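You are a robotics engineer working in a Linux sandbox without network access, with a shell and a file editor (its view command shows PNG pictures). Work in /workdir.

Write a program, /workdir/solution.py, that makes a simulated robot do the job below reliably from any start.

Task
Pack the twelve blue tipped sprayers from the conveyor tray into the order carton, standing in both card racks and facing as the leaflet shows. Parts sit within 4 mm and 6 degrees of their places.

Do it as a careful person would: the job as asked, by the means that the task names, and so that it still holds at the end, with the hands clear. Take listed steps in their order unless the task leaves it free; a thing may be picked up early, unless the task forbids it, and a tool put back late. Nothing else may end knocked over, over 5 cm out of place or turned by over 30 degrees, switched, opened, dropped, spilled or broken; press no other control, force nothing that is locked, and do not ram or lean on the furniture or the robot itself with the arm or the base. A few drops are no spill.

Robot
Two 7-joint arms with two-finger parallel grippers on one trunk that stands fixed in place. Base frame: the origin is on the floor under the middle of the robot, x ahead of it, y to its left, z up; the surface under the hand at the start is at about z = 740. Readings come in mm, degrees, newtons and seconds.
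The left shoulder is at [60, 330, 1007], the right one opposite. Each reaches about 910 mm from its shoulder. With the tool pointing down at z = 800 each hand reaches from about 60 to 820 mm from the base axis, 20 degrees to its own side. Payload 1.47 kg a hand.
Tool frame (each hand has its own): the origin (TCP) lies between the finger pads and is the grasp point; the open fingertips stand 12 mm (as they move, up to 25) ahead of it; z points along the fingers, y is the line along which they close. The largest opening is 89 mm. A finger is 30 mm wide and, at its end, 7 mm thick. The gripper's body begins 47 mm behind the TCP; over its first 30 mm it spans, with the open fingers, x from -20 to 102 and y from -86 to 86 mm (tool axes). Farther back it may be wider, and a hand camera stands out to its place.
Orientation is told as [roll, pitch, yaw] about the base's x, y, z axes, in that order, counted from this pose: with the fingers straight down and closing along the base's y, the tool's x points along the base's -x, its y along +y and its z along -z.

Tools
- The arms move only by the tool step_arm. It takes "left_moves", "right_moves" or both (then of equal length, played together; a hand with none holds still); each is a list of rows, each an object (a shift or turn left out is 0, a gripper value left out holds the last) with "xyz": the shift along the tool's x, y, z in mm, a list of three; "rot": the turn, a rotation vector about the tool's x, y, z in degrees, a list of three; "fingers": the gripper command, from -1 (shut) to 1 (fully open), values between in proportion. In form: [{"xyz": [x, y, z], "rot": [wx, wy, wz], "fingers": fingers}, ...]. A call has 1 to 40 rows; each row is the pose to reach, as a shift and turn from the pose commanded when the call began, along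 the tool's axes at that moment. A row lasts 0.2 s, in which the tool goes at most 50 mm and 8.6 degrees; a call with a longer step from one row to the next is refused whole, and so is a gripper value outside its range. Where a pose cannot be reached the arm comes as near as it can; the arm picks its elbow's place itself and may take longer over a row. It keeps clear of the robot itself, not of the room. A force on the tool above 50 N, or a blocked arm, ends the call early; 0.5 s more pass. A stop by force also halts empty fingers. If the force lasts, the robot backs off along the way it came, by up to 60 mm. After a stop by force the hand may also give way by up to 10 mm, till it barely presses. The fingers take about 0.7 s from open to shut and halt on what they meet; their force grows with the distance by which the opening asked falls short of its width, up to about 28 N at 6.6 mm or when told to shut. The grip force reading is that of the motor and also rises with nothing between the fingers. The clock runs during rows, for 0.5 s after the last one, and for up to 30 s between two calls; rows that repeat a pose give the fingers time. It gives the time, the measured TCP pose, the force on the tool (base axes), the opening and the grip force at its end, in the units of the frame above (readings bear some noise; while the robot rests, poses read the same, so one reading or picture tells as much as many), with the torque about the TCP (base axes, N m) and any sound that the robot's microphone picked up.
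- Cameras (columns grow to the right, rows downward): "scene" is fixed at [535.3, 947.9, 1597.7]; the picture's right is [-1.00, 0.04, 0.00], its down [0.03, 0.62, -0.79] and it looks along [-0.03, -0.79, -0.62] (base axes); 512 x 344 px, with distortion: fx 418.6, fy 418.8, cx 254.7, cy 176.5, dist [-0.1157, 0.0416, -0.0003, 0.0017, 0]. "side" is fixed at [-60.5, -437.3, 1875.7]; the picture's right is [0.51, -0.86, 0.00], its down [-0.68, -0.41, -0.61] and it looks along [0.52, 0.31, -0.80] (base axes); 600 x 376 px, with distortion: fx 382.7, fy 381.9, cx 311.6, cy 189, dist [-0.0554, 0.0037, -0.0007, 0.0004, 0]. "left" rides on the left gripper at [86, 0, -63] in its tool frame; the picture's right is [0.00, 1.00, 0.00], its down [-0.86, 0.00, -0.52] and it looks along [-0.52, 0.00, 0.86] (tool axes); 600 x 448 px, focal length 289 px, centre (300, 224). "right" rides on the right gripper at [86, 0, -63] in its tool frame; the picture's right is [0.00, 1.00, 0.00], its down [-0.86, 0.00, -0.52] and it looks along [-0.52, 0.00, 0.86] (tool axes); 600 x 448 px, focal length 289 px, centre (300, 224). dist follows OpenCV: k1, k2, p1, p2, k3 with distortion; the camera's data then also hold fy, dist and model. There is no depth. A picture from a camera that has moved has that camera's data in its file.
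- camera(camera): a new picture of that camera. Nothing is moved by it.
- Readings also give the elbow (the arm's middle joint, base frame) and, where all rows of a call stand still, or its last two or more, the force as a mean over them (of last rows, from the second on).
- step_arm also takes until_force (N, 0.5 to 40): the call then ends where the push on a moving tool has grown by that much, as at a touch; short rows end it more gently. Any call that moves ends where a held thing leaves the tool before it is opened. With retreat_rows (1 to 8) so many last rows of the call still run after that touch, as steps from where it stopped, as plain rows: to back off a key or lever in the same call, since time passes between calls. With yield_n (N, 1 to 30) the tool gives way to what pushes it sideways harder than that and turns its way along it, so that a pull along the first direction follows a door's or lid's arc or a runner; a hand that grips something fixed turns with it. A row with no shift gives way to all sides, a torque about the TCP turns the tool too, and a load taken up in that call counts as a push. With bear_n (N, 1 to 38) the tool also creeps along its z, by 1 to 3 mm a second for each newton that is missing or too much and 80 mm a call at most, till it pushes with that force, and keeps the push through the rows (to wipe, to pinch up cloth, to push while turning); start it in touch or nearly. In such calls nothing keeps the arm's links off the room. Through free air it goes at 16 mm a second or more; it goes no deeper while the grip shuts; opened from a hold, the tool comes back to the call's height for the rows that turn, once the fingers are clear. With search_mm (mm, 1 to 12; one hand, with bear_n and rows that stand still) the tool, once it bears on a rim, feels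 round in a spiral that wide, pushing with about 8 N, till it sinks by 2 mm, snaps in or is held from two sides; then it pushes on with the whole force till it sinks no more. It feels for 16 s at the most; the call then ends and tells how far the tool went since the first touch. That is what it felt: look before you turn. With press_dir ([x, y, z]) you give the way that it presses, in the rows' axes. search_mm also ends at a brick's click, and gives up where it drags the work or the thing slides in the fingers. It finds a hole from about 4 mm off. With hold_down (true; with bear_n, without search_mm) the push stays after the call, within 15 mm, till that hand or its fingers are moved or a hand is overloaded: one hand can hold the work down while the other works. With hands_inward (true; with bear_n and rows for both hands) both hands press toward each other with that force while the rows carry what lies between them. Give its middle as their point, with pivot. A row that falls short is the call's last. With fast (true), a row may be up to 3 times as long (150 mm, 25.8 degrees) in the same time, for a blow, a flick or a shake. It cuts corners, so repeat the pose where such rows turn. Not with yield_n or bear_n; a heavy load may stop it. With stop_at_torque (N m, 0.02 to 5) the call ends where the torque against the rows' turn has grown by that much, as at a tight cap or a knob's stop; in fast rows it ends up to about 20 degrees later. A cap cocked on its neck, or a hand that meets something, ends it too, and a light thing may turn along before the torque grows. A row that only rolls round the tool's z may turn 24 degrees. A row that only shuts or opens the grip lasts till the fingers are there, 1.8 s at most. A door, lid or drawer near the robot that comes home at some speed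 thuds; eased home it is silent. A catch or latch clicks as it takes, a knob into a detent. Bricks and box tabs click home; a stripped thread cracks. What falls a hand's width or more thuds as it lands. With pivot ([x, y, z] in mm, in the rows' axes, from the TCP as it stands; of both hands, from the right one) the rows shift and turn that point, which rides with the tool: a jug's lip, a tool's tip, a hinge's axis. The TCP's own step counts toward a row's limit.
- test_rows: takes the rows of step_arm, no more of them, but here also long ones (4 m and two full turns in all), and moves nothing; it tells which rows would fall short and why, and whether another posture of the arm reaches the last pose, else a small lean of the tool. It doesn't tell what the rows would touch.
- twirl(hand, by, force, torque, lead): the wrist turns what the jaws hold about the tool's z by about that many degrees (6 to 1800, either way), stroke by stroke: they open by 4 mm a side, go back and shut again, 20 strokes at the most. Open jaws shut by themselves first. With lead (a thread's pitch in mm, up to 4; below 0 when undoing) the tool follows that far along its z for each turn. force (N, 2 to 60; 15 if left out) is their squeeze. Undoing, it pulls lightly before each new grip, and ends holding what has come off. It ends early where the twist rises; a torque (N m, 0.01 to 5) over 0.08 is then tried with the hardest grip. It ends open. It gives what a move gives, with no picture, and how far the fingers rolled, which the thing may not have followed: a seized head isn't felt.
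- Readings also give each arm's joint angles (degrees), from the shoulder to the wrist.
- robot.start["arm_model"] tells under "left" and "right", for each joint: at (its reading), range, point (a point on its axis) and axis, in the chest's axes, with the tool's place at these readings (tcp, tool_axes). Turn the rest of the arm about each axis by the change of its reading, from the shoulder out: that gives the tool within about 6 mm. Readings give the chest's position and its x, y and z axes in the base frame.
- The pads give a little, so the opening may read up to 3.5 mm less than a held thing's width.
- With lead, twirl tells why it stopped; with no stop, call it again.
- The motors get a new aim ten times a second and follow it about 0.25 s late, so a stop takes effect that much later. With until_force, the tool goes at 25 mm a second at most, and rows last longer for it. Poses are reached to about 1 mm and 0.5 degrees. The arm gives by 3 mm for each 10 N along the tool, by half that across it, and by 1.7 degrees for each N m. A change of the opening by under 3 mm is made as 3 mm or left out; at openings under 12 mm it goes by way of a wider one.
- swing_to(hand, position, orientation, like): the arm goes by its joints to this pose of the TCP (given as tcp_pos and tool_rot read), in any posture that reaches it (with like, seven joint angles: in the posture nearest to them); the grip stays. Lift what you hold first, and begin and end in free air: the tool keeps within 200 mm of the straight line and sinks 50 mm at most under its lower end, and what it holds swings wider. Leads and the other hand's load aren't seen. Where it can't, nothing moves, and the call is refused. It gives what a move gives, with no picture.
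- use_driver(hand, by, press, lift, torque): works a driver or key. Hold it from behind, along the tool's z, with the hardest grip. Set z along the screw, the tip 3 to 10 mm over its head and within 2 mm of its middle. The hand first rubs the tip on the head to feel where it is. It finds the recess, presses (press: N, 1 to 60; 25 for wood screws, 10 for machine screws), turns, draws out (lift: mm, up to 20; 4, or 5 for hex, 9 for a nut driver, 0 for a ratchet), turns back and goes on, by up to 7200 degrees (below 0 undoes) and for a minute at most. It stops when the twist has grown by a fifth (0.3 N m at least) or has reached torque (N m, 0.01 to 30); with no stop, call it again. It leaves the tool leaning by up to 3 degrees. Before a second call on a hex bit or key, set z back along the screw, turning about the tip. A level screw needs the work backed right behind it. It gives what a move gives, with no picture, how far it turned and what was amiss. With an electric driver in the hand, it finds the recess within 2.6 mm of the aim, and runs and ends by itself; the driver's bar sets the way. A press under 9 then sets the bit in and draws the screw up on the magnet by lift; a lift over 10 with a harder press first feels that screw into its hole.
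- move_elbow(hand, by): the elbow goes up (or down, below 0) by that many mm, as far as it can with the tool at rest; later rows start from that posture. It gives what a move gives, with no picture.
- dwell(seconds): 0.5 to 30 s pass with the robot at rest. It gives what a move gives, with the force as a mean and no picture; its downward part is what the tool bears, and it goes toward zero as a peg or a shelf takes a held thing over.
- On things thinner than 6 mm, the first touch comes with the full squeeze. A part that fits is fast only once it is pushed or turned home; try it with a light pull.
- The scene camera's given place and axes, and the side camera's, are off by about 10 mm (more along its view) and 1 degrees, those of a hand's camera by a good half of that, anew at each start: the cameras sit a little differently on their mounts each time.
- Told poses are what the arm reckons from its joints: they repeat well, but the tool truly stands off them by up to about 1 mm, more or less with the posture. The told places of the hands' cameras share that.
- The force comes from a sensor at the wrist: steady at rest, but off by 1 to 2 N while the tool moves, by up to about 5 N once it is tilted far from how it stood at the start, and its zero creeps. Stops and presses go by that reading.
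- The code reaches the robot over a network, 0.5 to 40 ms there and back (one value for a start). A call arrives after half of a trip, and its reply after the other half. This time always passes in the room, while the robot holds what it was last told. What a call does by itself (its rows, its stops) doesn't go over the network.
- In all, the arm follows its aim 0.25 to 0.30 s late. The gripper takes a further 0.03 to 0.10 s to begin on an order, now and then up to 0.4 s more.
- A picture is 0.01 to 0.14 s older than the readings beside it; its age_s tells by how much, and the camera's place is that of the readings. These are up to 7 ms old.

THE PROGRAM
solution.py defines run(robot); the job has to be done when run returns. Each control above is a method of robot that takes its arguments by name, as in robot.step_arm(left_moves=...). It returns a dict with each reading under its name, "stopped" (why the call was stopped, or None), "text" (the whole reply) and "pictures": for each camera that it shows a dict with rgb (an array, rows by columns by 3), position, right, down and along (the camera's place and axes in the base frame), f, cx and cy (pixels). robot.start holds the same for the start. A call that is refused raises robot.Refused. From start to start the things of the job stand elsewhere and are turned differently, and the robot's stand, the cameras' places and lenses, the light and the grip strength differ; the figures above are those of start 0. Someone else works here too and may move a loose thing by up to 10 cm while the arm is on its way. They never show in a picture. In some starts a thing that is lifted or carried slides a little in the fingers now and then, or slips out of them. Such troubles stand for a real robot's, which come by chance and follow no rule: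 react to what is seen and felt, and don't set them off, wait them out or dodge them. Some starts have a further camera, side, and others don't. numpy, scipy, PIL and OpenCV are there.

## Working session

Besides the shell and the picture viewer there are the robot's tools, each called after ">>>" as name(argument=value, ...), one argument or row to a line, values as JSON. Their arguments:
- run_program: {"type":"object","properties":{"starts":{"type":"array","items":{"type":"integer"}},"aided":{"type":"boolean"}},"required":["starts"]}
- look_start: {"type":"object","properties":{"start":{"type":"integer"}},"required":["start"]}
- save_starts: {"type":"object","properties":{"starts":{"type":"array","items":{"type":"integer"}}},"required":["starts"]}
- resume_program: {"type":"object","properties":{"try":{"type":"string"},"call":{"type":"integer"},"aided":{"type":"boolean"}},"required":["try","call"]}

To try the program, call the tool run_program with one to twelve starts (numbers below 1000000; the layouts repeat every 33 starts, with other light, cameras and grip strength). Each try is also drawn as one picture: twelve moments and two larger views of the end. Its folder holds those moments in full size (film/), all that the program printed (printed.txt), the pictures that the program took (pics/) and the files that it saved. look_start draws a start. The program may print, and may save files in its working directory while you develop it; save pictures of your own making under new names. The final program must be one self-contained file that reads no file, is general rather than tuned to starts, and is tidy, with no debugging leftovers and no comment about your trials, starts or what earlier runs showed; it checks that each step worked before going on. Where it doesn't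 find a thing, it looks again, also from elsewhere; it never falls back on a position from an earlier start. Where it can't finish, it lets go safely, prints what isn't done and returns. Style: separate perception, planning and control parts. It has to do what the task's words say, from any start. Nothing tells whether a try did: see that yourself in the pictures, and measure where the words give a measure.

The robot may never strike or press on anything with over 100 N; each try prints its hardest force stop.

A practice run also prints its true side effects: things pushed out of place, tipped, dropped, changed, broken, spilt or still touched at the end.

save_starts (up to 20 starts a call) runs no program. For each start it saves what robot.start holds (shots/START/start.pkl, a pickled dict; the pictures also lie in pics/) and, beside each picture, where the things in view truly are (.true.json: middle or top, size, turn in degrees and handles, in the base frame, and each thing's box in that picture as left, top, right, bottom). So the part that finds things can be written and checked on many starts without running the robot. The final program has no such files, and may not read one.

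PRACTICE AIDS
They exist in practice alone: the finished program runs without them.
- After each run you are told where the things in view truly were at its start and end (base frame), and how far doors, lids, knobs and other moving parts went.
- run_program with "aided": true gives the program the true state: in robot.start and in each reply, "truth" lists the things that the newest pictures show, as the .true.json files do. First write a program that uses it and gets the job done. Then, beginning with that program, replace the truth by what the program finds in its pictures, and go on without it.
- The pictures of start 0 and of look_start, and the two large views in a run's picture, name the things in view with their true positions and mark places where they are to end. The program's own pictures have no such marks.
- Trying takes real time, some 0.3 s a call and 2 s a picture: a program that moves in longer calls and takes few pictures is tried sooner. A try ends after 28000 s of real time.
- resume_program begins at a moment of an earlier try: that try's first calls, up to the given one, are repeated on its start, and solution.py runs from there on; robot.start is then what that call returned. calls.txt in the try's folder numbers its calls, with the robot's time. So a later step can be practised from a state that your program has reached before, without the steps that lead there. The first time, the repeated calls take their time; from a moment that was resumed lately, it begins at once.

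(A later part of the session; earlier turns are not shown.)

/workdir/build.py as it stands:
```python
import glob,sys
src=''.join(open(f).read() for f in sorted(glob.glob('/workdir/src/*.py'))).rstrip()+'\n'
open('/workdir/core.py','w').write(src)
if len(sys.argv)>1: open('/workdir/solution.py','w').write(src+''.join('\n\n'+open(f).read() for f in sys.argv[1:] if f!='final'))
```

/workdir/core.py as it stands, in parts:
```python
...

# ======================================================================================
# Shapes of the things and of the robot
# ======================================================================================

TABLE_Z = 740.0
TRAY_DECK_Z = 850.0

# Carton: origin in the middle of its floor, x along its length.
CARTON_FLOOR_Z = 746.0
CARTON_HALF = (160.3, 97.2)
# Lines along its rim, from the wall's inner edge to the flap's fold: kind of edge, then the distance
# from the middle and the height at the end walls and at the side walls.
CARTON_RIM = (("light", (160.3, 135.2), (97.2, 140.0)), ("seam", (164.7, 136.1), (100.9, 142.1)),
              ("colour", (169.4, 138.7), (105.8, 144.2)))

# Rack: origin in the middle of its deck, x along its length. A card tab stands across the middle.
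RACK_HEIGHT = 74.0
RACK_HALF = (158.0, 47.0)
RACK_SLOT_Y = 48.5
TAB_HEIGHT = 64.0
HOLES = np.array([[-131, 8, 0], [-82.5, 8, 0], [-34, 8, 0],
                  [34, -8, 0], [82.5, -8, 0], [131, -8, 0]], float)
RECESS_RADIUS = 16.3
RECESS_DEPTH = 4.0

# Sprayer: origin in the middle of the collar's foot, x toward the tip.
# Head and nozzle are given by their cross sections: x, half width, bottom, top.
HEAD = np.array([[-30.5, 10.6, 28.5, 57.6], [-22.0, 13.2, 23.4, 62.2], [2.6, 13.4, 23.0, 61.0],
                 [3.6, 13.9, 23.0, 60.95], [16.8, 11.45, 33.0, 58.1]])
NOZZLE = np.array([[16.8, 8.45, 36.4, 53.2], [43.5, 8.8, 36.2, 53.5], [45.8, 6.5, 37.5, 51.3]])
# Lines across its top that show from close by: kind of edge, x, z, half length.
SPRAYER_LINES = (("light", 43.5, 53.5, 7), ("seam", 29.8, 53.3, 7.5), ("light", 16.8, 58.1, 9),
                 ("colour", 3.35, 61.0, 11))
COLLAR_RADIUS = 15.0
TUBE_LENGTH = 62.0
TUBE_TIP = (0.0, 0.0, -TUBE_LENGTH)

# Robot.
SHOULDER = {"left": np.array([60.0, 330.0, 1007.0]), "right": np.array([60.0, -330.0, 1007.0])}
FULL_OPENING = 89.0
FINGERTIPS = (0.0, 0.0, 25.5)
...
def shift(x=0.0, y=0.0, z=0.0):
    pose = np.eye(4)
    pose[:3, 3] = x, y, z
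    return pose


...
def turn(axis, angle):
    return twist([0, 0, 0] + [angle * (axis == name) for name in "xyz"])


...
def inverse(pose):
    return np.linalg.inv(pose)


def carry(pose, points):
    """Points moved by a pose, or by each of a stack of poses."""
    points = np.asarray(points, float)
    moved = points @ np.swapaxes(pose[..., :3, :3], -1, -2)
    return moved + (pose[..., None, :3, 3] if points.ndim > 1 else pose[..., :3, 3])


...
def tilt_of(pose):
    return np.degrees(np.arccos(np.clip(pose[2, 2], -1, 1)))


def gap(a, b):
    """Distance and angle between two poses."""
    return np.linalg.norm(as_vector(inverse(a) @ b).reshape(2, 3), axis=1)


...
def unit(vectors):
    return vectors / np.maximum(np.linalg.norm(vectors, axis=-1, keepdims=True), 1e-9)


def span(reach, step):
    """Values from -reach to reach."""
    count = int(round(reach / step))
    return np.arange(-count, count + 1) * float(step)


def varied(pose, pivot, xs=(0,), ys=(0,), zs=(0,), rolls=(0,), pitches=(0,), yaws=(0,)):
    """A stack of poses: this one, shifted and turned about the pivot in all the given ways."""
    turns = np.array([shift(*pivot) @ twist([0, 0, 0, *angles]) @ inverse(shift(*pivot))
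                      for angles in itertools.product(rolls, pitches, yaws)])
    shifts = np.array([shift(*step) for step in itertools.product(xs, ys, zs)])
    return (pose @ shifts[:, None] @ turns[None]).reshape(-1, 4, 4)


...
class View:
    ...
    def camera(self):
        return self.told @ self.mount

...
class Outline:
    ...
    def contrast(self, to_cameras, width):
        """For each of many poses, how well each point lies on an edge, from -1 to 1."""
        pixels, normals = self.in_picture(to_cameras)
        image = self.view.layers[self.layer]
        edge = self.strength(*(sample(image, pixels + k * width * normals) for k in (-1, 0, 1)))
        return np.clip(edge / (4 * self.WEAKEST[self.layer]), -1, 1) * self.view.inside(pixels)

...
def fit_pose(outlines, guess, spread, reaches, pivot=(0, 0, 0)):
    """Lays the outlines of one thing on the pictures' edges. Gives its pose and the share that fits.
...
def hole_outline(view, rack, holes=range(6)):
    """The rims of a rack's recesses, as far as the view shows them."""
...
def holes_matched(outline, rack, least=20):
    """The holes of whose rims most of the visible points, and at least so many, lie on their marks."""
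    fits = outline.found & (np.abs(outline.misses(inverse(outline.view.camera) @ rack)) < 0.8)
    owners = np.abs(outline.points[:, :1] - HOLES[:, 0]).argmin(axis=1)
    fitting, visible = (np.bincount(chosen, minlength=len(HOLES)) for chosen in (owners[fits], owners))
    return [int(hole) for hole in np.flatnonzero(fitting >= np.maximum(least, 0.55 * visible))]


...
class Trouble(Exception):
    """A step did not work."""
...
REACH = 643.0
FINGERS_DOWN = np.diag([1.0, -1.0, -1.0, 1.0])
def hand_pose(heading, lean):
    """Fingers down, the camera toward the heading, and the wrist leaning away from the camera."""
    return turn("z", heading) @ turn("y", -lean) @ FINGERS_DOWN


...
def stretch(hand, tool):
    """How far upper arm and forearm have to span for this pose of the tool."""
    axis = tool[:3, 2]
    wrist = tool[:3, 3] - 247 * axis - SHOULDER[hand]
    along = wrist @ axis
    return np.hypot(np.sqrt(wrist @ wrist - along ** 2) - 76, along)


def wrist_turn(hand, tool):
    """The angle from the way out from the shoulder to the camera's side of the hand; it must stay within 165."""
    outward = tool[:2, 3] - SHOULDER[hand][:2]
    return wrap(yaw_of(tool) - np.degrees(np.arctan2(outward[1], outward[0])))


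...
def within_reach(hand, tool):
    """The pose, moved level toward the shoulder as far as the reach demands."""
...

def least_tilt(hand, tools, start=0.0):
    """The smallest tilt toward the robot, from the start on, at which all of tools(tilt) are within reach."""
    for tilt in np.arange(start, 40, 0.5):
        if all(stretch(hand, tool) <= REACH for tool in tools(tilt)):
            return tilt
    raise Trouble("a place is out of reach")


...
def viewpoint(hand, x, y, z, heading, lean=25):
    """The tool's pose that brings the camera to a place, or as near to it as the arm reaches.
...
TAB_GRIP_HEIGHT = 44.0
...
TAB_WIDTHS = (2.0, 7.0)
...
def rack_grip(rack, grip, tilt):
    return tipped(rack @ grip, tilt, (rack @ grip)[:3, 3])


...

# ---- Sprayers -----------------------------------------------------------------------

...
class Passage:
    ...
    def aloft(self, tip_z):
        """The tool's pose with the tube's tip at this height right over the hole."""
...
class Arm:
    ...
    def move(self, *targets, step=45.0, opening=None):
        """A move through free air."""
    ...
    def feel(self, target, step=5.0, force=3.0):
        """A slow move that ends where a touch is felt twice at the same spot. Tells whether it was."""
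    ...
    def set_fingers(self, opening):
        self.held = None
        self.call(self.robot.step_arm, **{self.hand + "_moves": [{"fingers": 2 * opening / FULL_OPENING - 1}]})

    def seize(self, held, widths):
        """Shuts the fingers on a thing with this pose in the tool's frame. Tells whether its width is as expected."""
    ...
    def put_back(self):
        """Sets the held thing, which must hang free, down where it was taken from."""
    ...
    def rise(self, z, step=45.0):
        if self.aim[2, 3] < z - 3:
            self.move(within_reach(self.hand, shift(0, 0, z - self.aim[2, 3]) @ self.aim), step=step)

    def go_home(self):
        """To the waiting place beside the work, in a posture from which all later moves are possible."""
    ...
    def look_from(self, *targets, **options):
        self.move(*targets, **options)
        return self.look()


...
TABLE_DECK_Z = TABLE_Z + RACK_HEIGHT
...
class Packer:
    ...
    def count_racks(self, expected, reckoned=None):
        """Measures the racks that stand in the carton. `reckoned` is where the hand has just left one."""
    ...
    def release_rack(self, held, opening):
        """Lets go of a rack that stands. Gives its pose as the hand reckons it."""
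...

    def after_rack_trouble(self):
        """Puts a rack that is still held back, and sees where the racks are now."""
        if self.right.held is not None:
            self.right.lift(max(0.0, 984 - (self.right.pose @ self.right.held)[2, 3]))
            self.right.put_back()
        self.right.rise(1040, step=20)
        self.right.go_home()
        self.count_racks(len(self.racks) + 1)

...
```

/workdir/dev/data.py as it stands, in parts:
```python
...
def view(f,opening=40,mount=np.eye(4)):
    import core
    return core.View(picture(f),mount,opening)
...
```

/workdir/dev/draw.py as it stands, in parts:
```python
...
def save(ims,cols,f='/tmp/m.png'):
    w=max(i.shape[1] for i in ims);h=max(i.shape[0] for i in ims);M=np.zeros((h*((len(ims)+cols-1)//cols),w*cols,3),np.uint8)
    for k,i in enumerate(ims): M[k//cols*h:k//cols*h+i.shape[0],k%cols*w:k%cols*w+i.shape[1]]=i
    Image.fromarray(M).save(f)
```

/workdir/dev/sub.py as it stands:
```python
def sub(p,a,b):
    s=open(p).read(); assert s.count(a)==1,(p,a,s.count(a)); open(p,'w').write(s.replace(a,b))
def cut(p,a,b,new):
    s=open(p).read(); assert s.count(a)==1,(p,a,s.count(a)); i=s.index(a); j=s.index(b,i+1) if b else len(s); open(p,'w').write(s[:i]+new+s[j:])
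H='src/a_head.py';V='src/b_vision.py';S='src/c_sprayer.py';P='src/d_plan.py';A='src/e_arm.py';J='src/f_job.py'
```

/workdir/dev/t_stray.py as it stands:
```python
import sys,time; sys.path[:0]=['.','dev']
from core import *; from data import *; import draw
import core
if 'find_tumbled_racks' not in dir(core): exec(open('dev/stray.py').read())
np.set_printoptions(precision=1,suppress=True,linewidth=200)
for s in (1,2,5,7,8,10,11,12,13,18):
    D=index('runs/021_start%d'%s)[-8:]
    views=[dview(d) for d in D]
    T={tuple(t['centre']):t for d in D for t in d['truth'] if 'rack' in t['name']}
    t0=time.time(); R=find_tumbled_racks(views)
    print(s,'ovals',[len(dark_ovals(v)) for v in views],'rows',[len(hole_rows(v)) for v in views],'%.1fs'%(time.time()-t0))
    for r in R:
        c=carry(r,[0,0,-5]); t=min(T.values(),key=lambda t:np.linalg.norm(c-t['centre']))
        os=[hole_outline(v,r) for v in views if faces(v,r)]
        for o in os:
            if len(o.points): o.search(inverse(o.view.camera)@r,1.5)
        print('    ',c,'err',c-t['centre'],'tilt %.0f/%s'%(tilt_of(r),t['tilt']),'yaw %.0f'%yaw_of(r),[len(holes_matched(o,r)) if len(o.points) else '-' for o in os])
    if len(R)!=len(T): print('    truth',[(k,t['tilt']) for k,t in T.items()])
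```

>>> run_program(
  starts=[14,47,10,42,36,4],
  aided=true,
)

```text
start 14: the program ran to its end; ended at 794 s after 486 calls; force stops 0; side effects: none; picture: runs/022_start14/film.png
truly, at the start (base frame, mm): card rack middle [698.0, -289.0, 809.0], turned -91.0 degrees; blue tipped short sprayer middle [564.0, 339.0, 850.0], turned -94.0 degrees; blue tipped short sprayer middle [620.0, 339.0, 850.0], turned -87.0 degrees; blue tipped short sprayer middle [730.0, 339.0, 850.0], turned -91.0 degrees; blue tipped short sprayer middle [785.0, 339.0, 850.0], turned -93.0 degrees; blue tipped short sprayer middle [620.0, 252.0, 850.0], turned -88.0 degrees; blue tipped short sprayer middle [675.0, 252.0, 850.0], turned -90.0 degrees; card rack middle [716.0, -444.0, 809.0], turned -96.0 degrees; blue tipped short sprayer middle [730.0, 252.0, 850.0], turned -92.0 degrees; blue tipped short sprayer middle [784.0, 252.0, 850.0], turned -94.0 degrees; blue tipped short sprayer middle [565.0, 165.0, 850.0], turned -87.0 degrees; blue tipped short sprayer middle [620.0, 165.0, 850.0], turned -89.0 degrees; blue tipped short sprayer middle [675.0, 165.0, 850.0], turned -91.0 degrees; blue tipped short sprayer middle [786.0, 165.0, 850.0], turned -86.0 degrees; order carton near flap middle [512.0, -50.0, 837.0], turned to 172.0 degrees (shut -90.0, open 172.0); order carton right flap middle [685.0, -160.0, 842.0], turned to 172.0 degrees (shut -90.0, open 172.0)
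truly, at the end (base frame, mm): card rack middle [685.0, -2.0, 815.0], turned -90.0 degrees; blue tipped short sprayer middle [814.0, -99.0, 816.0], turned 90.0 degrees; blue tipped short sprayer middle [719.0, -2.0, 816.0], turned 90.0 degrees; blue tipped short sprayer middle [600.0, -98.0, 816.0], turned -91.0 degrees; blue tipped short sprayer middle [554.0, 0.0, 816.0], turned -90.0 degrees; blue tipped short sprayer middle [765.0, -99.0, 816.0], turned 90.0 degrees; blue tipped short sprayer middle [649.0, -99.0, 816.0], turned -90.0 degrees; card rack middle [683.0, -98.0, 815.0], turned -90.0 degrees; blue tipped short sprayer middle [650.0, -2.0, 816.0], turned -90.0 degrees; blue tipped short sprayer middle [553.0, -97.0, 816.0], turned -90.0 degrees; blue tipped short sprayer middle [817.0, -3.0, 816.0], turned 90.0 degrees; blue tipped short sprayer middle [768.0, -3.0, 816.0], turned 90.0 degrees; blue tipped short sprayer middle [717.0, -98.0, 816.0], turned 89.0 degrees; blue tipped short sprayer middle [602.0, -1.0, 816.0], turned -90.0 degrees; green tipped short sprayer middle [566.0, 252.0, 850.0], turned -86.0 degrees; red tipped short sprayer middle [675.0, 339.0, 850.0], turned -89.0 degrees
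truly, parts that move: order carton near flap turns from -90 (shut) to 172 (open) degrees: 172 at the start, 172 to 172.1 on the way, 172.1 at the end; order carton right flap turns from -90 (shut) to 172 (open) degrees: 172 at the start, 172 to 172.1 on the way, 172.1 at the end; order carton left flap turns from -90 (shut) to 172 (open) degrees: 172 at the start, 172 to 172.1 on the way, 172.1 at the end; order carton far flap turns from -90 (shut) to 172 (open) degrees: 172 at the start, 172 to 172.1 on the way, 172.1 at the end
Both racks and all twelve sprayers are packed.

start 47: the program ran to its end; ended at 871 s after 535 calls; force stops 0; side effects: none; picture: runs/022_start47/film.png
truly, at the start (base frame, mm): card rack middle [698.0, -289.0, 809.0], turned -91.0 degrees; blue tipped short sprayer middle [564.0, 339.0, 850.0], turned -94.0 degrees; blue tipped short sprayer middle [620.0, 339.0, 850.0], turned -87.0 degrees; blue tipped short sprayer middle [730.0, 339.0, 850.0], turned -91.0 degrees; blue tipped short sprayer middle [785.0, 339.0, 850.0], turned -93.0 degrees; blue tipped short sprayer middle [620.0, 252.0, 850.0], turned -88.0 degrees; blue tipped short sprayer middle [675.0, 252.0, 850.0], turned -90.0 degrees; card rack middle [716.0, -444.0, 809.0], turned -96.0 degrees; blue tipped short sprayer middle [730.0, 252.0, 850.0], turned -92.0 degrees; blue tipped short sprayer middle [784.0, 252.0, 850.0], turned -94.0 degrees; blue tipped short sprayer middle [565.0, 165.0, 850.0], turned -87.0 degrees; blue tipped short sprayer middle [620.0, 165.0, 850.0], turned -89.0 degrees; blue tipped short sprayer middle [675.0, 165.0, 850.0], turned -91.0 degrees; blue tipped short sprayer middle [786.0, 165.0, 850.0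], turned -86.0 degrees; green tipped short sprayer middle [566.0, 252.0, 850.0], turned -86.0 degrees; red tipped short sprayer middle [675.0, 339.0, 850.0], turned -89.0 degrees
truly, at the end (base frame, mm): card rack middle [685.0, -2.0, 815.0], turned -90.0 degrees; blue tipped short sprayer middle [818.0, -97.0, 816.0], turned 90.0 degrees; blue tipped short sprayer middle [719.0, -1.0, 816.0], turned 90.0 degrees; blue tipped short sprayer middle [603.0, -98.0, 816.0], turned -90.0 degrees; blue tipped short sprayer middle [554.0, -1.0, 816.0], turned -90.0 degrees; blue tipped short sprayer middle [768.0, -98.0, 816.0], turned 91.0 degrees; blue tipped short sprayer middle [652.0, -98.0, 816.0], turned -90.0 degrees; card rack middle [686.0, -98.0, 815.0], turned -90.0 degrees; blue tipped short sprayer middle [652.0, -1.0, 816.0], turned -89.0 degrees; blue tipped short sprayer middle [556.0, -97.0, 816.0], turned -90.0 degrees; blue tipped short sprayer middle [817.0, -2.0, 816.0], turned 90.0 degrees; blue tipped short sprayer middle [768.0, -2.0, 816.0], turned 90.0 degrees; blue tipped short sprayer middle [720.0, -98.0, 816.0], turned 90.0 degrees; blue tipped short sprayer middle [603.0, -1.0, 816.0], turned -90.0 degrees; green tipped short sprayer middle [566.0, 252.0, 850.0], turned -86.0 degrees; red tipped short sprayer middle [675.0, 339.0, 850.0], turned -89.0 degrees
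truly, parts that move: order carton near flap turns from -90 (shut) to 172 (open) degrees: 172 at the start, 172 to 172.1 on the way, 172.1 at the end; order carton right flap turns from -90 (shut) to 172 (open) degrees: 172 at the start, 172 to 172.1 on the way, 172.1 at the end; order carton left flap turns from -90 (shut) to 172 (open) degrees: 172 at the start, 172 to 172.1 on the way, 172.1 at the end; order carton far flap turns from -90 (shut) to 172 (open) degrees: 172 at the start, 172 to 172.1 on the way, 172.1 at the end
Trouble: something slipped out of the right hand
Both racks and all twelve sprayers are packed.

start 10: the program ran to its end; ended at 817 s after 499 calls; force stops 0; side effects: none; picture: runs/022_start10/film.png
truly, at the start (base frame, mm): card rack middle [683.0, -261.0, 809.0], turned 87.0 degrees; blue tipped short sprayer middle [564.0, 339.0, 850.0], turned -94.0 degrees; blue tipped short sprayer middle [620.0, 339.0, 850.0], turned -87.0 degrees; blue tipped short sprayer middle [730.0, 339.0, 850.0], turned -91.0 degrees; blue tipped short sprayer middle [785.0, 339.0, 850.0], turned -93.0 degrees; blue tipped short sprayer middle [620.0, 252.0, 850.0], turned -88.0 degrees; blue tipped short sprayer middle [675.0, 252.0, 850.0], turned -90.0 degrees; card rack middle [691.0, -424.0, 809.0], turned 94.0 degrees; blue tipped short sprayer middle [730.0, 252.0, 850.0], turned -92.0 degrees; blue tipped short sprayer middle [784.0, 252.0, 850.0], turned -94.0 degrees; blue tipped short sprayer middle [565.0, 165.0, 850.0], turned -87.0 degrees; blue tipped short sprayer middle [620.0, 165.0, 850.0], turned -89.0 degrees; blue tipped short sprayer middle [675.0, 165.0, 850.0], turned -91.0 degrees; blue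 tipped short sprayer middle [786.0, 165.0, 850.0], turned -86.0 degrees; order carton near flap middle [512.0, -50.0, 837.0], turned to 172.0 degrees (shut -90.0, open 172.0); green tipped short sprayer middle [566.0, 252.0, 850.0], turned -86.0 degrees
truly, at the end (base frame, mm): card rack middle [685.0, -2.0, 815.0], turned 90.0 degrees; blue tipped short sprayer middle [818.0, -98.0, 816.0], turned 90.0 degrees; blue tipped short sprayer middle [719.0, -2.0, 816.0], turned 90.0 degrees; blue tipped short sprayer middle [604.0, -97.0, 816.0], turned -90.0 degrees; blue tipped short sprayer middle [555.0, -1.0, 816.0], turned -90.0 degrees; blue tipped short sprayer middle [768.0, -98.0, 816.0], turned 90.0 degrees; blue tipped short sprayer middle [653.0, -97.0, 816.0], turned -91.0 degrees; card rack middle [686.0, -98.0, 815.0], turned 90.0 degrees; blue tipped short sprayer middle [651.0, -2.0, 816.0], turned -90.0 degrees; blue tipped short sprayer middle [556.0, -97.0, 816.0], turned -90.0 degrees; blue tipped short sprayer middle [817.0, -3.0, 816.0], turned 90.0 degrees; blue tipped short sprayer middle [767.0, -2.0, 816.0], turned 90.0 degrees; blue tipped short sprayer middle [720.0, -98.0, 816.0], turned 90.0 degrees; blue tipped short sprayer middle [603.0, -2.0, 816.0], turned -90.0 degrees; green tipped short sprayer middle [566.0, 252.0, 850.0], turned -86.0 degrees; red tipped short sprayer middle [675.0, 339.0, 850.0], turned -89.0 degrees
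truly, parts that move: order carton near flap turns from -90 (shut) to 172 (open) degrees: 172 at the start, 172 to 172.1 on the way, 172.1 at the end; order carton right flap turns from -90 (shut) to 172 (open) degrees: 172 at the start, 172 to 172.1 on the way, 172.1 at the end; order carton left flap turns from -90 (shut) to 172 (open) degrees: 172 at the start, 172 to 172.1 on the way, 172.1 at the end; order carton far flap turns from -90 (shut) to 172 (open) degrees: 172 at the start, 172 to 172.1 on the way, 172.1 at the end
Both racks and all twelve sprayers are packed.

start 42: the program ran to its end; ended at 793 s after 490 calls; force stops 0; side effects: none; picture: runs/022_start42/film.png
truly, at the start (base frame, mm): card rack middle [684.0, -341.0, 809.0], turned -98.0 degrees; blue tipped short sprayer middle [564.0, 289.0, 850.0], turned -94.0 degrees; blue tipped short sprayer middle [620.0, 289.0, 850.0], turned -87.0 degrees; blue tipped short sprayer middle [730.0, 289.0, 850.0], turned -91.0 degrees; blue tipped short sprayer middle [785.0, 289.0, 850.0], turned -93.0 degrees; blue tipped short sprayer middle [620.0, 202.0, 850.0], turned -88.0 degrees; blue tipped short sprayer middle [675.0, 202.0, 850.0], turned -90.0 degrees; card rack middle [723.0, -520.0, 809.0], turned 91.0 degrees; blue tipped short sprayer middle [730.0, 202.0, 850.0], turned -92.0 degrees; blue tipped short sprayer middle [784.0, 202.0, 850.0], turned -94.0 degrees; blue tipped short sprayer middle [565.0, 115.0, 850.0], turned -87.0 degrees; blue tipped short sprayer middle [620.0, 115.0, 850.0], turned -89.0 degrees; blue tipped short sprayer middle [675.0, 115.0, 850.0], turned -91.0 degrees; blue tipped short sprayer middle [786.0, 115.0, 850.0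], turned -86.0 degrees; order carton near flap middle [512.0, -100.0, 837.0], turned to 172.0 degrees (shut -90.0, open 172.0); green tipped short sprayer middle [566.0, 202.0, 850.0], turned -86.0 degrees
truly, at the end (base frame, mm): card rack middle [684.0, -52.0, 815.0], turned -90.0 degrees; blue tipped short sprayer middle [816.0, -149.0, 816.0], turned 90.0 degrees; blue tipped short sprayer middle [718.0, -52.0, 816.0], turned 90.0 degrees; blue tipped short sprayer middle [603.0, -148.0, 816.0], turned -90.0 degrees; blue tipped short sprayer middle [552.0, -52.0, 816.0], turned -90.0 degrees; blue tipped short sprayer middle [767.0, -149.0, 816.0], turned 90.0 degrees; blue tipped short sprayer middle [651.0, -148.0, 816.0], turned -89.0 degrees; card rack middle [685.0, -148.0, 815.0], turned 90.0 degrees; blue tipped short sprayer middle [650.0, -52.0, 816.0], turned -90.0 degrees; blue tipped short sprayer middle [555.0, -147.0, 816.0], turned -90.0 degrees; blue tipped short sprayer middle [815.0, -51.0, 816.0], turned 90.0 degrees; blue tipped short sprayer middle [767.0, -52.0, 816.0], turned 90.0 degrees; blue tipped short sprayer middle [719.0, -149.0, 816.0], turned 90.0 degrees; blue tipped short sprayer middle [601.0, -51.0, 816.0], turned -90.0 degrees; green tipped short sprayer middle [566.0, 202.0, 850.0], turned -86.0 degrees; red tipped short sprayer middle [675.0, 289.0, 850.0], turned -89.0 degrees
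truly, parts that move: order carton near flap turns from -90 (shut) to 172 (open) degrees: 172 at the start, 172 to 172.1 on the way, 172.1 at the end; order carton right flap turns from -90 (shut) to 172 (open) degrees: 172 at the start, 172 to 172.1 on the way, 172.1 at the end; order carton left flap turns from -90 (shut) to 172 (open) degrees: 172 at the start, 172 to 172.1 on the way, 172.1 at the end; order carton far flap turns from -90 (shut) to 172 (open) degrees: 172 at the start, 172 to 172.1 on the way, 172.1 at the end
Both racks and all twelve sprayers are packed.

start 36: the program ran to its end; ended at 784 s after 485 calls; force stops 0; side effects: none; picture: runs/022_start36/film.png
truly, at the start (base frame, mm): card rack middle [624.0, -288.0, 809.0], turned -98.0 degrees; blue tipped short sprayer middle [464.0, 289.0, 850.0], turned -94.0 degrees; blue tipped short sprayer middle [520.0, 289.0, 850.0], turned -87.0 degrees; blue tipped short sprayer middle [630.0, 289.0, 850.0], turned -91.0 degrees; blue tipped short sprayer middle [685.0, 289.0, 850.0], turned -93.0 degrees; blue tipped short sprayer middle [520.0, 202.0, 850.0], turned -88.0 degrees; blue tipped short sprayer middle [575.0, 202.0, 850.0], turned -90.0 degrees; card rack middle [582.0, -582.0, 809.0], turned 133.0 degrees; blue tipped short sprayer middle [630.0, 202.0, 850.0], turned -92.0 degrees; blue tipped short sprayer middle [684.0, 202.0, 850.0], turned -94.0 degrees; blue tipped short sprayer middle [465.0, 115.0, 850.0], turned -87.0 degrees; blue tipped short sprayer middle [520.0, 115.0, 850.0], turned -89.0 degrees; blue tipped short sprayer middle [575.0, 115.0, 850.0], turned -91.0 degrees; blue tipped short sprayer middle [686.0, 115.0, 850.0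], turned -86.0 degrees; green tipped short sprayer middle [466.0, 202.0, 850.0], turned -86.0 degrees; order carton near flap middle [412.0, -100.0, 837.0], turned to 172.0 degrees (shut -90.0, open 172.0)
truly, at the end (base frame, mm): card rack middle [584.0, -51.0, 815.0], turned -90.0 degrees; blue tipped short sprayer middle [717.0, -149.0, 816.0], turned 90.0 degrees; blue tipped short sprayer middle [618.0, -52.0, 816.0], turned 90.0 degrees; blue tipped short sprayer middle [502.0, -148.0, 816.0], turned -90.0 degrees; blue tipped short sprayer middle [453.0, -51.0, 816.0], turned -90.0 degrees; blue tipped short sprayer middle [668.0, -149.0, 816.0], turned 90.0 degrees; blue tipped short sprayer middle [552.0, -148.0, 816.0], turned -90.0 degrees; card rack middle [585.0, -149.0, 815.0], turned 90.0 degrees; blue tipped short sprayer middle [551.0, -51.0, 816.0], turned -90.0 degrees; blue tipped short sprayer middle [453.0, -148.0, 816.0], turned -90.0 degrees; blue tipped short sprayer middle [715.0, -53.0, 816.0], turned 90.0 degrees; blue tipped short sprayer middle [666.0, -52.0, 816.0], turned 90.0 degrees; blue tipped short sprayer middle [618.0, -150.0, 816.0], turned 91.0 degrees; blue tipped short sprayer middle [502.0, -51.0, 816.0], turned -90.0 degrees; red tipped short sprayer middle [575.0, 289.0, 850.0], turned -89.0 degrees; green tipped short sprayer middle [466.0, 202.0, 850.0], turned -86.0 degrees
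truly, parts that move: order carton near flap turns from -90 (shut) to 172 (open) degrees: 172 at the start, 172 to 172.1 on the way, 172.1 at the end; order carton right flap turns from -90 (shut) to 172 (open) degrees: 172 at the start, 172 to 172.1 on the way, 172.1 at the end; order carton left flap turns from -90 (shut) to 172 (open) degrees: 172 at the start, 172 to 172.1 on the way, 172.1 at the end; order carton far flap turns from -90 (shut) to 172 (open) degrees: 172 at the start, 172 to 172.1 on the way, 172.1 at the end
Both racks and all twelve sprayers are packed.

start 4: the program ran to its end; ended at 831 s after 512 calls; force stops 0; side effects: none; picture: runs/022_start4/film.png
truly, at the start (base frame, mm): card rack middle [627.0, -285.0, 809.0], turned -73.0 degrees; blue tipped short sprayer middle [463.0, 342.0, 850.0], turned -94.0 degrees; blue tipped short sprayer middle [519.0, 343.0, 850.0], turned -87.0 degrees; blue tipped short sprayer middle [629.0, 344.0, 850.0], turned -91.0 degrees; blue tipped short sprayer middle [684.0, 344.0, 850.0], turned -93.0 degrees; blue tipped short sprayer middle [520.0, 256.0, 850.0], turned -88.0 degrees; blue tipped short sprayer middle [575.0, 256.0, 850.0], turned -90.0 degrees; card rack middle [663.0, -487.0, 809.0], turned 98.0 degrees; blue tipped short sprayer middle [629.0, 257.0, 850.0], turned -92.0 degrees; blue tipped short sprayer middle [684.0, 257.0, 850.0], turned -94.0 degrees; blue tipped short sprayer middle [466.0, 168.0, 850.0], turned -87.0 degrees; blue tipped short sprayer middle [520.0, 169.0, 850.0], turned -89.0 degrees; blue tipped short sprayer middle [575.0, 169.0, 850.0], turned -91.0 degrees; blue tipped short sprayer middle [686.0, 170.0, 850.0],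 turned -86.0 degrees; order carton near flap middle [412.0, -50.0, 837.0], turned to 172.0 degrees (shut -90.0, open 172.0); order carton right flap middle [585.0, -160.0, 842.0], turned to 172.0 degrees (shut -90.0, open 172.0)
truly, at the end (base frame, mm): card rack middle [584.0, -1.0, 815.0], turned -90.0 degrees; blue tipped short sprayer middle [717.0, -99.0, 816.0], turned 90.0 degrees; blue tipped short sprayer middle [618.0, -1.0, 816.0], turned 90.0 degrees; blue tipped short sprayer middle [503.0, -100.0, 816.0], turned -90.0 degrees; blue tipped short sprayer middle [453.0, 0.0, 816.0], turned -90.0 degrees; blue tipped short sprayer middle [667.0, -100.0, 816.0], turned 90.0 degrees; blue tipped short sprayer middle [551.0, -99.0, 816.0], turned -89.0 degrees; card rack middle [585.0, -99.0, 815.0], turned 90.0 degrees; blue tipped short sprayer middle [550.0, -1.0, 816.0], turned -90.0 degrees; blue tipped short sprayer middle [455.0, -100.0, 816.0], turned -90.0 degrees; blue tipped short sprayer middle [716.0, -2.0, 816.0], turned 90.0 degrees; blue tipped short sprayer middle [666.0, -1.0, 816.0], turned 90.0 degrees; blue tipped short sprayer middle [618.0, -99.0, 816.0], turned 90.0 degrees; blue tipped short sprayer middle [501.0, -1.0, 816.0], turned -90.0 degrees; red tipped short sprayer middle [574.0, 343.0, 850.0], turned -89.0 degrees; green tipped short sprayer middle [465.0, 255.0, 850.0], turned -86.0 degrees
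truly, parts that move: order carton near flap turns from -90 (shut) to 172 (open) degrees: 172 at the start, 172 to 172.1 on the way, 172.1 at the end; order carton right flap turns from -90 (shut) to 172 (open) degrees: 172 at the start, 172 to 172.1 on the way, 172.1 at the end; order carton left flap turns from -90 (shut) to 172 (open) degrees: 172 at the start, 172 to 172.1 on the way, 172.1 at the end; order carton far flap turns from -90 (shut) to 172 (open) degrees: 172 at the start, 172 to 172.1 on the way, 172.1 at the end
Both racks and all twelve sprayers are packed.
```

```bash
cd /workdir && for s in 14 47 10 42 36 4; do echo == $s; grep -E "TROUBLE|measured|END" runs/022_start$s/log.txt | cut -c1-260; grep -c SLID runs/022_start$s/log.txt; grep -c shift_rack runs/022_start$s/log.txt; done
```

```text
== 14
    > measured 00:0.5,1.3,-0.4 01:0.6,-0.1,-0.5 02:-0.2,-0.2,0.1 03:1.1,-0.0,-1.4 04:1.9,-1.1,-0.4 05:2.1,-1.1,-0.3 10:-0.5,1.0,0.2 11:-1.9,-0.5,-0.9 12:-1.2,-0.4,-1.0 13:-1.2,-0.3,-1.2 14:-0.8,-1.1,-0.7 15:-0.1,-1.1,-0.2
END calls 486 pics 135 cpu 31
9
0
== 47
61 t92 r move<lower_rack<pack_rack 14 [693.8, -232.6, 1029.6] [0.1, 8.1, -92.5] F [-0.3, 0.0, -0.1] op 0.0 q [14, 36, -14, 58, 16, 86, -86] heard: thud stopped in row 8 (right hand): the held thing left the tool; the commanded pose is now the measured one
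TROUBLE Dropped something slipped out of the right hand ['check_hold', 'move', 'lower_rack', 'pack_rack']
    > measured 00:1.4,0.7,-0.4 01:1.7,0.2,0.1 02:2.2,0.9,0.8 03:1.9,0.2,-0.6 04:1.9,-0.1,-0.4 05:2.6,-0.9,0.1 10:2.4,-0.3,-0.3 11:1.2,-0.5,0.0 12:1.4,-0.4,-0.1 13:1.7,-0.7,-0.6 14:1.5,-0.8,0.2 15:3.0,-0.2,0.2
    > measured 00:-1.0,0.2,-0.0 01:-0.6,-0.1,0.3 02:-0.4,0.2,0.9 03:-0.6,0.1,-0.7 04:-0.2,-0.3,0.1 05:0.1,-0.9,0.4 10:2.3,-0.5,-0.3 11:1.2,-0.7,0.2 12:1.3,-0.7,-0.1 13:1.9,-0.9,-0.2 14:1.7,-1.0,0.6 15:3.1,-0.3,0.1
    > measured 00:-1.1,0.3,-0.2 01:-0.7,-0.1,0.5 02:-0.4,0.5,1.1 03:-0.6,0.2,-0.5 04:-0.2,-0.1,0.3 05:0.2,-0.7,0.4 10:0.5,0.6,-0.1 11:-0.6,0.5,0.2 12:-0.6,0.5,-0.2 13:-0.1,0.5,-0.2 14:-0.2,0.7,0.8 15:1.0,1.4,0.2
END calls 535 pics 147 cpu 34
9
14
== 10
    > measured 00:2.4,0.7,-0.3 01:1.8,0.1,0.3 02:2.0,0.4,0.1 03:1.8,0.4,-0.8 04:2.3,0.7,0.0 05:3.3,-0.0,0.1 10:0.6,1.0,-0.5 11:0.7,1.3,-0.2 12:0.9,1.1,-0.8 13:0.7,0.7,-0.8 14:0.3,0.4,-0.0 15:1.8,0.1,-0.2
    > measured 00:-0.4,0.9,-0.7 01:-0.8,0.5,-0.2 02:-0.8,0.6,-0.3 03:-0.9,0.2,-1.3 04:-0.5,0.2,-0.7 05:0.6,-0.6,-0.1 10:0.3,0.7,-0.1 11:0.3,1.2,-0.1 12:0.5,1.3,-1.0 13:0.8,0.7,-0.5 14:0.4,0.6,-0.1 15:2.0,0.4,-0.2
END calls 499 pics 136 cpu 32
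3
7
== 42
    > measured 00:-1.2,-0.1,-1.3 01:-0.3,0.2,-0.2 02:-0.1,0.5,-1.1 03:-0.4,-0.2,-0.9 04:0.5,-0.0,-0.6 05:0.4,0.4,-0.4 10:1.8,0.6,-0.5 11:1.0,0.4,-0.4 12:0.7,0.7,0.4 13:0.6,-0.4,-1.6 14:0.9,-0.5,-0.2 15:1.5,-0.3,-0.7
END calls 490 pics 137 cpu 31
8
0
== 36
    > measured 00:-0.2,0.4,-0.3 01:-0.2,0.2,0.2 02:0.6,0.4,-0.4 03:-0.3,-0.3,-0.7 04:-0.3,-0.4,0.2 05:0.1,-0.8,-0.0 10:-0.1,0.3,-0.6 11:0.7,0.1,-0.3 12:1.4,-0.3,-0.1 13:0.3,-1.1,0.3 14:1.2,-0.5,-0.0 15:1.9,-0.5,-0.2
END calls 485 pics 137 cpu 30
4
0
== 4
    > measured 00:-0.9,1.2,-0.4 01:-0.8,0.4,0.6 02:-0.1,1.0,0.1 03:-0.5,0.3,-0.5 04:-0.3,0.5,-0.0 05:0.7,-0.1,0.1 10:1.2,1.4,-0.1 11:1.4,1.3,-0.1 12:0.5,1.3,0.6 13:0.6,1.1,-0.5 14:0.9,0.1,-0.3 15:2.0,-0.2,-0.4
    > measured 00:-0.9,1.3,-0.6 01:-0.8,0.5,0.4 02:-0.1,0.7,0.2 03:-0.6,0.3,-0.5 04:-0.4,0.5,-0.1 05:0.6,-0.1,0.2 10:0.7,-1.4,0.3 11:0.7,-1.5,0.3 12:-0.2,-0.7,1.0 13:-0.3,-0.5,-0.8 14:0.4,-1.2,0.3 15:1.3,-1.2,0.0
END calls 512 pics 142 cpu 37
4
14
```

```bash
cd /workdir && cp -r src src_022 && cat > /tmp/e.py <<'EOF'
import sys; sys.path.insert(0,'dev')
from sub import *
s=open(V).read()
s+='''
# ======================================================================================
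# Perception: racks that have tumbled
# ======================================================================================

def dark_ovals(view):
    """Middles and longest radii, in pixels, of the picture's dark oval patches."""
    depth = cv2.morphologyEx(view.layers["light"], cv2.MORPH_BLACKHAT, np.ones((61, 61), np.uint8))
    ovals = []
    for level in np.arange(0.1, 0.9, 0.07):
        contours, _ = cv2.findContours((depth > level).astype(np.uint8), cv2.RETR_LIST, cv2.CHAIN_APPROX_NONE)
        for contour in (contour for contour in contours if 24 < len(contour) < 260):
            middle, axes, _ = cv2.fitEllipse(contour)
            filled = cv2.contourArea(contour) / max(np.pi / 4 * np.prod(axes), 1)
            radius = max(axes) / 2
            if (abs(filled - 1) < 0.07 and 6 < radius < 3 * min(axes)
                    and all(np.hypot(*np.subtract(middle, oval[:2])) > 0.5 * oval[2] for oval in ovals)):
                ovals.append((*np.add(middle, 0.5), radius))
    return np.reshape(ovals, (-1, 3))


def hole_rows(view):
    """The ends, in the base frame, of rows of three ovals that are spaced and sized like a rack's recesses."""
    ovals, rows = dark_ovals(view), []
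    rays = np.c_[(ovals[:, :2] - view.centre) / view.focal, np.ones(len(ovals))]
    for i, k in itertools.combinations(range(len(ovals)), 2):
        way = ovals[k, :2] - ovals[i, :2]
        length = np.hypot(*way)
        if not 1.6 < length / (ovals[i, 2] + ovals[k, 2]) < 4:
            continue
        along, beside = np.array([way, way[::-1] * [1, -1]]) @ (ovals[:, :2] - ovals[i, :2]).T / length ** 2
        for share in along[(np.abs(along - 0.5) < 0.1) & (np.abs(beside) < 0.04)]:
            # The middle one halves the row, so the ends' depths are as the parts that it shows at.
            ends = np.array([share * rays[i], (1 - share) * rays[k]])
            rows.append(carry(view.camera, ends * (HOLES[2, 0] - HOLES[0, 0]) / np.linalg.norm(ends[1] - ends[0])))
    return rows


def racks_on_row(view, start, end):
    """Poses of a rack whose first three holes lie between these points. One view leaves two rolls open."""
    along = unit(end - start)
    across = unit(np.cross(view.camera[:3, 3] - start, along))
    facing = shift(*(start + end) / 2)
    facing[:3, :3] = np.column_stack([along, across, np.cross(along, across)])
    facing = facing @ inverse(shift(*HOLES[1]))
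    outline = hole_outline(view, facing, (0, 1, 2))
    for side in (1, -1):
        poses = varied(facing, HOLES[1], rolls=side * np.arange(5, 75, 5))
        pose = poses[outline.contrast(inverse(view.camera) @ poses, 2).sum(axis=1).argmax()]
        pose, share = fit_pose([outline], pose, (3, 3, 10, 10, 8, 2), (3, 2, 1.5), HOLES[1])
        if share > 0.5:
            yield fit_pose([hole_outline(view, pose)], pose, (3, 3, 10, 10, 5, 2), (6, 4, 3, 2, 1.5), HOLES[1])[0]


def find_any_racks(views):
    """Poses of the racks whose holes these views show, however they stand or lie."""
    guesses = [pose for view in views for row in hole_rows(view) for ends in (row, row[::-1])
               for pose in racks_on_row(view, *ends)]
    found = []
    for guess in guesses:
        outlines = [hole_outline(view, guess) for view in views
                    if unit(view.camera[:3, 3] - guess[:3, 3]) @ guess[:3, 2] > 0.25]
        pose, share = fit_pose(outlines, guess, (5, 5, 5, 5, 2, 2), (5, 3, 2, 1.5))
        matched = [holes_matched(outline, pose) for outline in outlines if share and len(outline.points)]
        if len(set().union(*matched)) >= 5:
            found.append((sum(map(len, matched)), pose if pose[0, 0] > 0 else pose @ turn("z", 180)))
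    racks = []
    for _, pose in sorted(found, key=lambda entry: -entry[0]):
        if all(gap(pose, rack)[0] > 60 for rack in racks):
            racks.append(pose)
    return racks[:2]

'''
open(V,'w').write(s.rstrip('\n')+'\n\n\n')

sub(P,'''# ---- Sprayers ----''','''# ---- Racks that have tumbled --------------------------------------------------------

def filled(*boxes):
    """Points all through boxes that are given by two corners."""
    return np.array([point for box in boxes for point in itertools.product(
        *(np.linspace(low, high, int((high - low) / 16) + 2) for low, high in zip(*box)))])


HAND_POINTS = filled(((-15, -45, -47), (15, 45, FINGERTIPS[2])), ((-20, -70, -77), (102, 70, -47)),
                     ((-45, -48, -110), (102, 48, -77)), ((-48, -48, -290), (48, 48, -110)))
RACK_BOXES = (((-RACK_HALF[0], -RACK_HALF[1], -RACK_HEIGHT), (*RACK_HALF, 0)),
              ((-8, -RACK_HALF[1], 0), (8, RACK_HALF[1], TAB_HEIGHT)))
# In the carton's frame: its four walls with their flaps, the tray beside it and the table.
SURROUNDINGS = (((-182, -119, 0), (-160, 119, 146)), ((160, -119, 0), (182, 119, 146)),
                ((-182, -119, 0), (182, -97, 146)), ((-182, 97, 0), (182, 119, 146)),
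                ((-250, 150, 0), (250, 700, 175)), ((-900, -900, -200), (900, 900, -6)))


def stands_level(rack, carton):
    """Whether a rack stands on its feet, on the table or on the carton's floor."""
    return tilt_of(rack) < 7 and abs(rack[2, 3] - carton[2, 3] - RACK_HEIGHT) < 14


def clearance(points, obstacles):
    """How far points stay from obstacles, each a frame and a box in it."""
    places = ((carry(inverse(frame), points), box) for frame, box in obstacles)
    return min(np.maximum(low - local, local - high).max(axis=1).min() for local, (low, high) in places)


def awkwardness(tools, obstacles):
    """A measure of how badly the right hand can take these poses; 100 and more where it cannot."""
    worst = 0.0
    for tool in tools:
        room = clearance(carry(tool, HAND_POINTS), obstacles)
        lean = tilt_of(tool @ FINGERS_DOWN)
        impossible = room < 3 or lean > 72 or abs(wrist_turn("right", tool)) > 150
        worst = max(worst, 100 * impossible + 2 * max(0.0, 20 - room) + lean / 4)
    return worst


def slanted_grip(heading, slant, lean):
    """The tool's pose in a rack's frame, with the fingers on the tab at a spot that suits this slant."""
    spot = shift(-27 * np.clip(slant / 45, -1, 1), 0, TAB_GRIP_HEIGHT - abs(slant) / 9)
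    return turn("z", heading) @ spot @ hand_pose(0, lean)


def plan_righting(rack, carton, others, spots):
    """How to stand a tumbled rack up on one of the spots: the grip, and the tool's poses to take and to leave it.

    The hand leaves a part of the turn to the rack, which drops onto its feet when it is let go.
    """
    obstacles = [(carton, box) for box in SURROUNDINGS] + list(itertools.product(others, RACK_BOXES))
    spots = [spot for spot in spots if clearance(carry(shift(0, 0, 40) @ spot, filled(RACK_BOXES[0])), obstacles) > 30]
    plans = []
    for heading, slant in itertools.product((90, -90), span(105, 15)):
        grip = slanted_grip(heading, slant, slant)
        ends = [spot @ slanted_grip(heading, slant, np.clip(slant, -25 - abs(slant) / 2, 25 + abs(slant) / 2))
                for spot in spots]
        ends = [(awkwardness([end], obstacles), end) for end in ends if stretch("right", end) < REACH]
        with contextlib.suppress(Trouble):
            tilt = least_tilt("right", lambda t: [rack_grip(rack, grip, t) @ shift(0, 0, -back) for back in (0, 50)])
            tool = rack_grip(rack, grip, tilt)
            cost = awkwardness([tool, tool @ shift(0, 0, -50)], obstacles) + 2 * tilt + 5 * (heading < 0)
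            plans += [(cost + other, grip, tool, end) for other, end in ends]
    if not plans or min(plan[0] for plan in plans) >= 100:
        raise Trouble("a tumbled rack cannot be got at")
    return min(plans, key=lambda plan: plan[0])[1:]


# ---- Sprayers ----''')

cut(J,'    def after_rack_trouble(self):','    # ---- Sprayers','''    def search_racks(self):
        """The racks in and around the carton, however they stand or lie."""
        x, y = self.carton[:2, 3]
        views = []
        for dx, z, heading, lean, dys in ((-60, 1170, 0, 32, (260, 90, -80, -250, -420, -590)),
                                          (0, 1100, 90, 45, (-500, -330, -160, 10)),
                                          (0, 1100, -90, 45, (180, 10, -160))):
            for dy in dys:
                with contextlib.suppress(Trouble):
                    views.append(self.right.look_from(viewpoint("right", x + dx, max(y + dy, -700), z, heading, lean)))
            racks = find_any_racks(views)
            if len(racks) == 2:
                break
        self.right.go_home()
        return racks

    def stand_rack_up(self, rack, others):
        """Lifts a tumbled rack by its tab, turns it upright and stands it on the table."""
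        arm = self.right
        x = max(self.carton[0, 3], arm.source[0, 3] - 30)
        spots = [shift(x, y, TABLE_DECK_Z) for y in np.arange(self.carton[1, 3] - 200, -650, -30)]
        grip, tool, end = plan_righting(rack, self.carton, others, spots)
        before = tool @ shift(0, 0, -50)
        arm.move(aloft(before), shift(0, 0, 30) @ before, opening=36)
        arm.feel(before)
        if arm.feel(tool) and gap(arm.pose, tool)[0] > 10 or not arm.seize(inverse(grip), TAB_WIDTHS):
            raise Trouble("a tumbled rack could not be gripped")
        if arm.feel(within_reach("right", shift(0, 0, 100) @ tool), force=10):
            arm.set_fingers(36)
            raise Trouble("a tumbled rack is caught")
        arm.source = end @ arm.held
        arm.move(aloft(tool), aloft(end), within_reach("right", shift(0, 0, 60) @ end), step=30)
        arm.feel(shift(0, 0, -5) @ end)
        self.release_rack(arm.held, 36)

    def after_rack_trouble(self):
        """Puts a rack that is still held back, stands up any that has tumbled, and sees where they are now."""
        if self.right.held is not None:
            self.right.rise(1080, step=15)
            self.right.put_back()
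        for _ in range(4):
            self.right.rise(1040, step=20)
            self.right.go_home()
            racks = sorted(self.search_racks(), key=lambda rack: (stands_level(rack, self.carton), -rack[2, 3]))
            if all(stands_level(rack, self.carton) for rack in racks):
                break
            with contextlib.suppress(Dropped):
                self.stand_rack_up(racks[0], racks[1:])
        self.count_racks(len(self.racks) + 1)

''')
sub(P,'''def least_tilt(''','''def aloft(tool):
    """The right tool's pose, raised so far that a rack that it holds in any way is clear of the carton."""
    return within_reach("right", shift(0, 0, 1060 - tool[2, 3]) @ tool)


def least_tilt(''')
EOF
python /tmp/e.py && python build.py && sed -i 's/find_tumbled_racks/find_any_racks/g; s/if faces(v,r)//' dev/t_stray.py && python dev/t_stray.py; grep -h "^XS" runs/021_start*/log.txt | wc -l; tail -n 3 runs/021_start1/calls.txt
```

```text
1 ovals [17, 12, 13, 27, 5, 15, 12, 15] rows [6, 2, 6, 7, 1, 2, 4, 3] 4.0s
     [ 583.  -131.1  860.6] err [-1.  -0.1  0.6] tilt 55/53 yaw -0 [6, 4, 6, 6, 6, 5, 6, 5]
     [583.9  48.8 814.9] err [-1.1 -0.2 -0.1] tilt 1/0 yaw -0 [6, '-', 6, 6, 3, 5, 3, 3]
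2 ovals [13, 15, 19, 26, 14, 10, 18, 12] rows [7, 3, 8, 14, 1, 1, 5, 2] 3.4s
     [ 620.6 -357.4  879.4] err [-0.4 -1.4  0.4] tilt 55/54 yaw -9 [6, 4, 6, 6, 5, 4, 6, 5]
     [ 708.9 -588.6  808.8] err [-1.1 -1.6 -0.2] tilt 0/0 yaw 14 [2, 5, 2, 3, 3, 4, 6, 5]
5 ovals [7, 25, 11, 7, 13, 18, 11, 2] rows [0, 6, 0, 0, 4, 2, 0, 0] 1.0s
     [ 584.6 -207.8  794.1] err [ 0.6 -0.8  1.1] tilt 98/90 yaw -2 [0, 0, 0, 0, 6, 0, 2, 0]
    truth [((584.0, -207.0, 793.0), 90), ((571.0, -648.0, 809.0), 0)]
7 ovals [10, 11, 6, 23, 4, 12, 3, 10] rows [2, 1, 0, 6, 0, 2, 0, 0] 1.3s
     [537.7  48.8 814.9] err [ 1.7 -0.2 -0.1] tilt 1/0 yaw -0 [6, '-', 0, 0, '-', 6, 1, 2]
     [ 596.5 -186.7  789.1] err [0.5 0.3 2.1] tilt 97/90 yaw -3 [0, 3, 0, 5, 0, 0, 0, 2]
8 ovals [8, 23, 17, 26, 14, 7, 18, 8] rows [0, 5, 3, 7, 0, 1, 2, 1] 2.0s
     [ 541.2 -558.7  809.1] err [-0.8 -0.7  0.1] tilt 1/0 yaw -5 [1, 5, 4, 5, 4, 5, 6, 5]
    truth [((569.0, -438.0, 787.0), 90), ((542.0, -558.0, 809.0), 0)]
10 ovals [18, 16, 20, 27, 16, 17, 13, 13] rows [7, 4, 4, 11, 5, 2, 2, 3] 4.4s
     [ 684.6 -117.8  867. ] err [0.6 0.2 0. ] tilt 43/41 yaw -0 [6, 2, 6, 6, 6, 4, 5, 5]
     [685.9   0.4 815.1] err [0.9 1.4 0.1] tilt 1/0 yaw -0 [6, '-', 6, 6, 4, 5, 4, 4]
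11 ovals [18, 14, 15, 19, 16, 18, 11, 12] rows [5, 2, 5, 4, 2, 2, 2, 2] 3.3s
     [ 591.5 -143.6  921.7] err [-0.5  1.4 -0.3] tilt 14/13 yaw 11 [6, 1, 6, 6, 6, 3, 5, 3]
     [584.4  -0.8 814.6] err [-0.6  1.2 -0.4] tilt 1/0 yaw -0 [6, '-', 6, 3, 6, 5, 3, 4]
12 ovals [18, 9, 16, 20, 17, 22, 17, 12] rows [8, 1, 6, 8, 6, 4, 2, 6] 4.2s
     [ 585.8 -102.   815.2] err [-0.2 -1.   0.2] tilt 2/0 yaw 0 [6, '-', 6, 6, 6, 5, 3, 4]
     [ 585.1 -225.4  869.4] err [ 0.1 -1.4  0.4] tilt 50/46 yaw 1 [6, 1, 6, 6, 6, 4, 6, 2]
13 ovals [10, 24, 8, 18, 16, 18, 12, 9] rows [0, 5, 0, 1, 1, 0, 0, 0] 1.1s
     [ 575.2 -508.   808.6] err [ 1.2 -2.  -0.4] tilt 2/0 yaw -16 [2, 6, '-', '-', 1, 1, 1, 1]
    truth [((588.0, -132.0, 857.0), 96), ((574.0, -506.0, 809.0), 0)]
18 ovals [14, 23, 23, 22, 7, 12, 15, 16] rows [4, 5, 4, 10, 0, 3, 5, 1] 2.5s
     [ 660.2 -306.   880.3] err [0.2 1.  1.3] tilt 59/53 yaw -7 [6, 5, 5, 6, 1, 4, 4, 5]
     [ 673.2 -610.8  809.7] err [0.2 0.2 0.7] tilt 1/0 yaw 13 [1, 4, 0, '-', 0, 6, 1, 3]
10
78 118.2 s camera
79 119.4 s step_arm
80 121.7 s swing_to
```

```bash
cd /workdir && ls shots/14/pics shots/7/pics | head -30; python - <<'EOF'
from PIL import Image
import glob
ims=[]
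for s in (14,7,2,12):
    f=glob.glob(f'shots/{s}/pics/*scene.png')[0]
    ims.append(Image.open(f).convert('RGB').resize((768,516)))
m=Image.new('RGB',(1536,1032))
for i,im in enumerate(ims): m.paste(im,((i%2)*768,(i//2)*516))
m.save('/tmp/m.png')
EOF
```

```text
shots/14/pics:
000_left.json
000_left.png
000_left.true.json
000_right.json
000_right.png
000_right.true.json
000_scene.json
000_scene.png
000_scene.true.json
000_side.json
000_side.png
000_side.true.json

shots/7/pics:
000_left.json
000_left.png
000_left.true.json
000_right.json
000_right.png
000_right.true.json
000_scene.json
000_scene.png
000_scene.true.json
000_side.json
000_side.png
000_side.true.json
```

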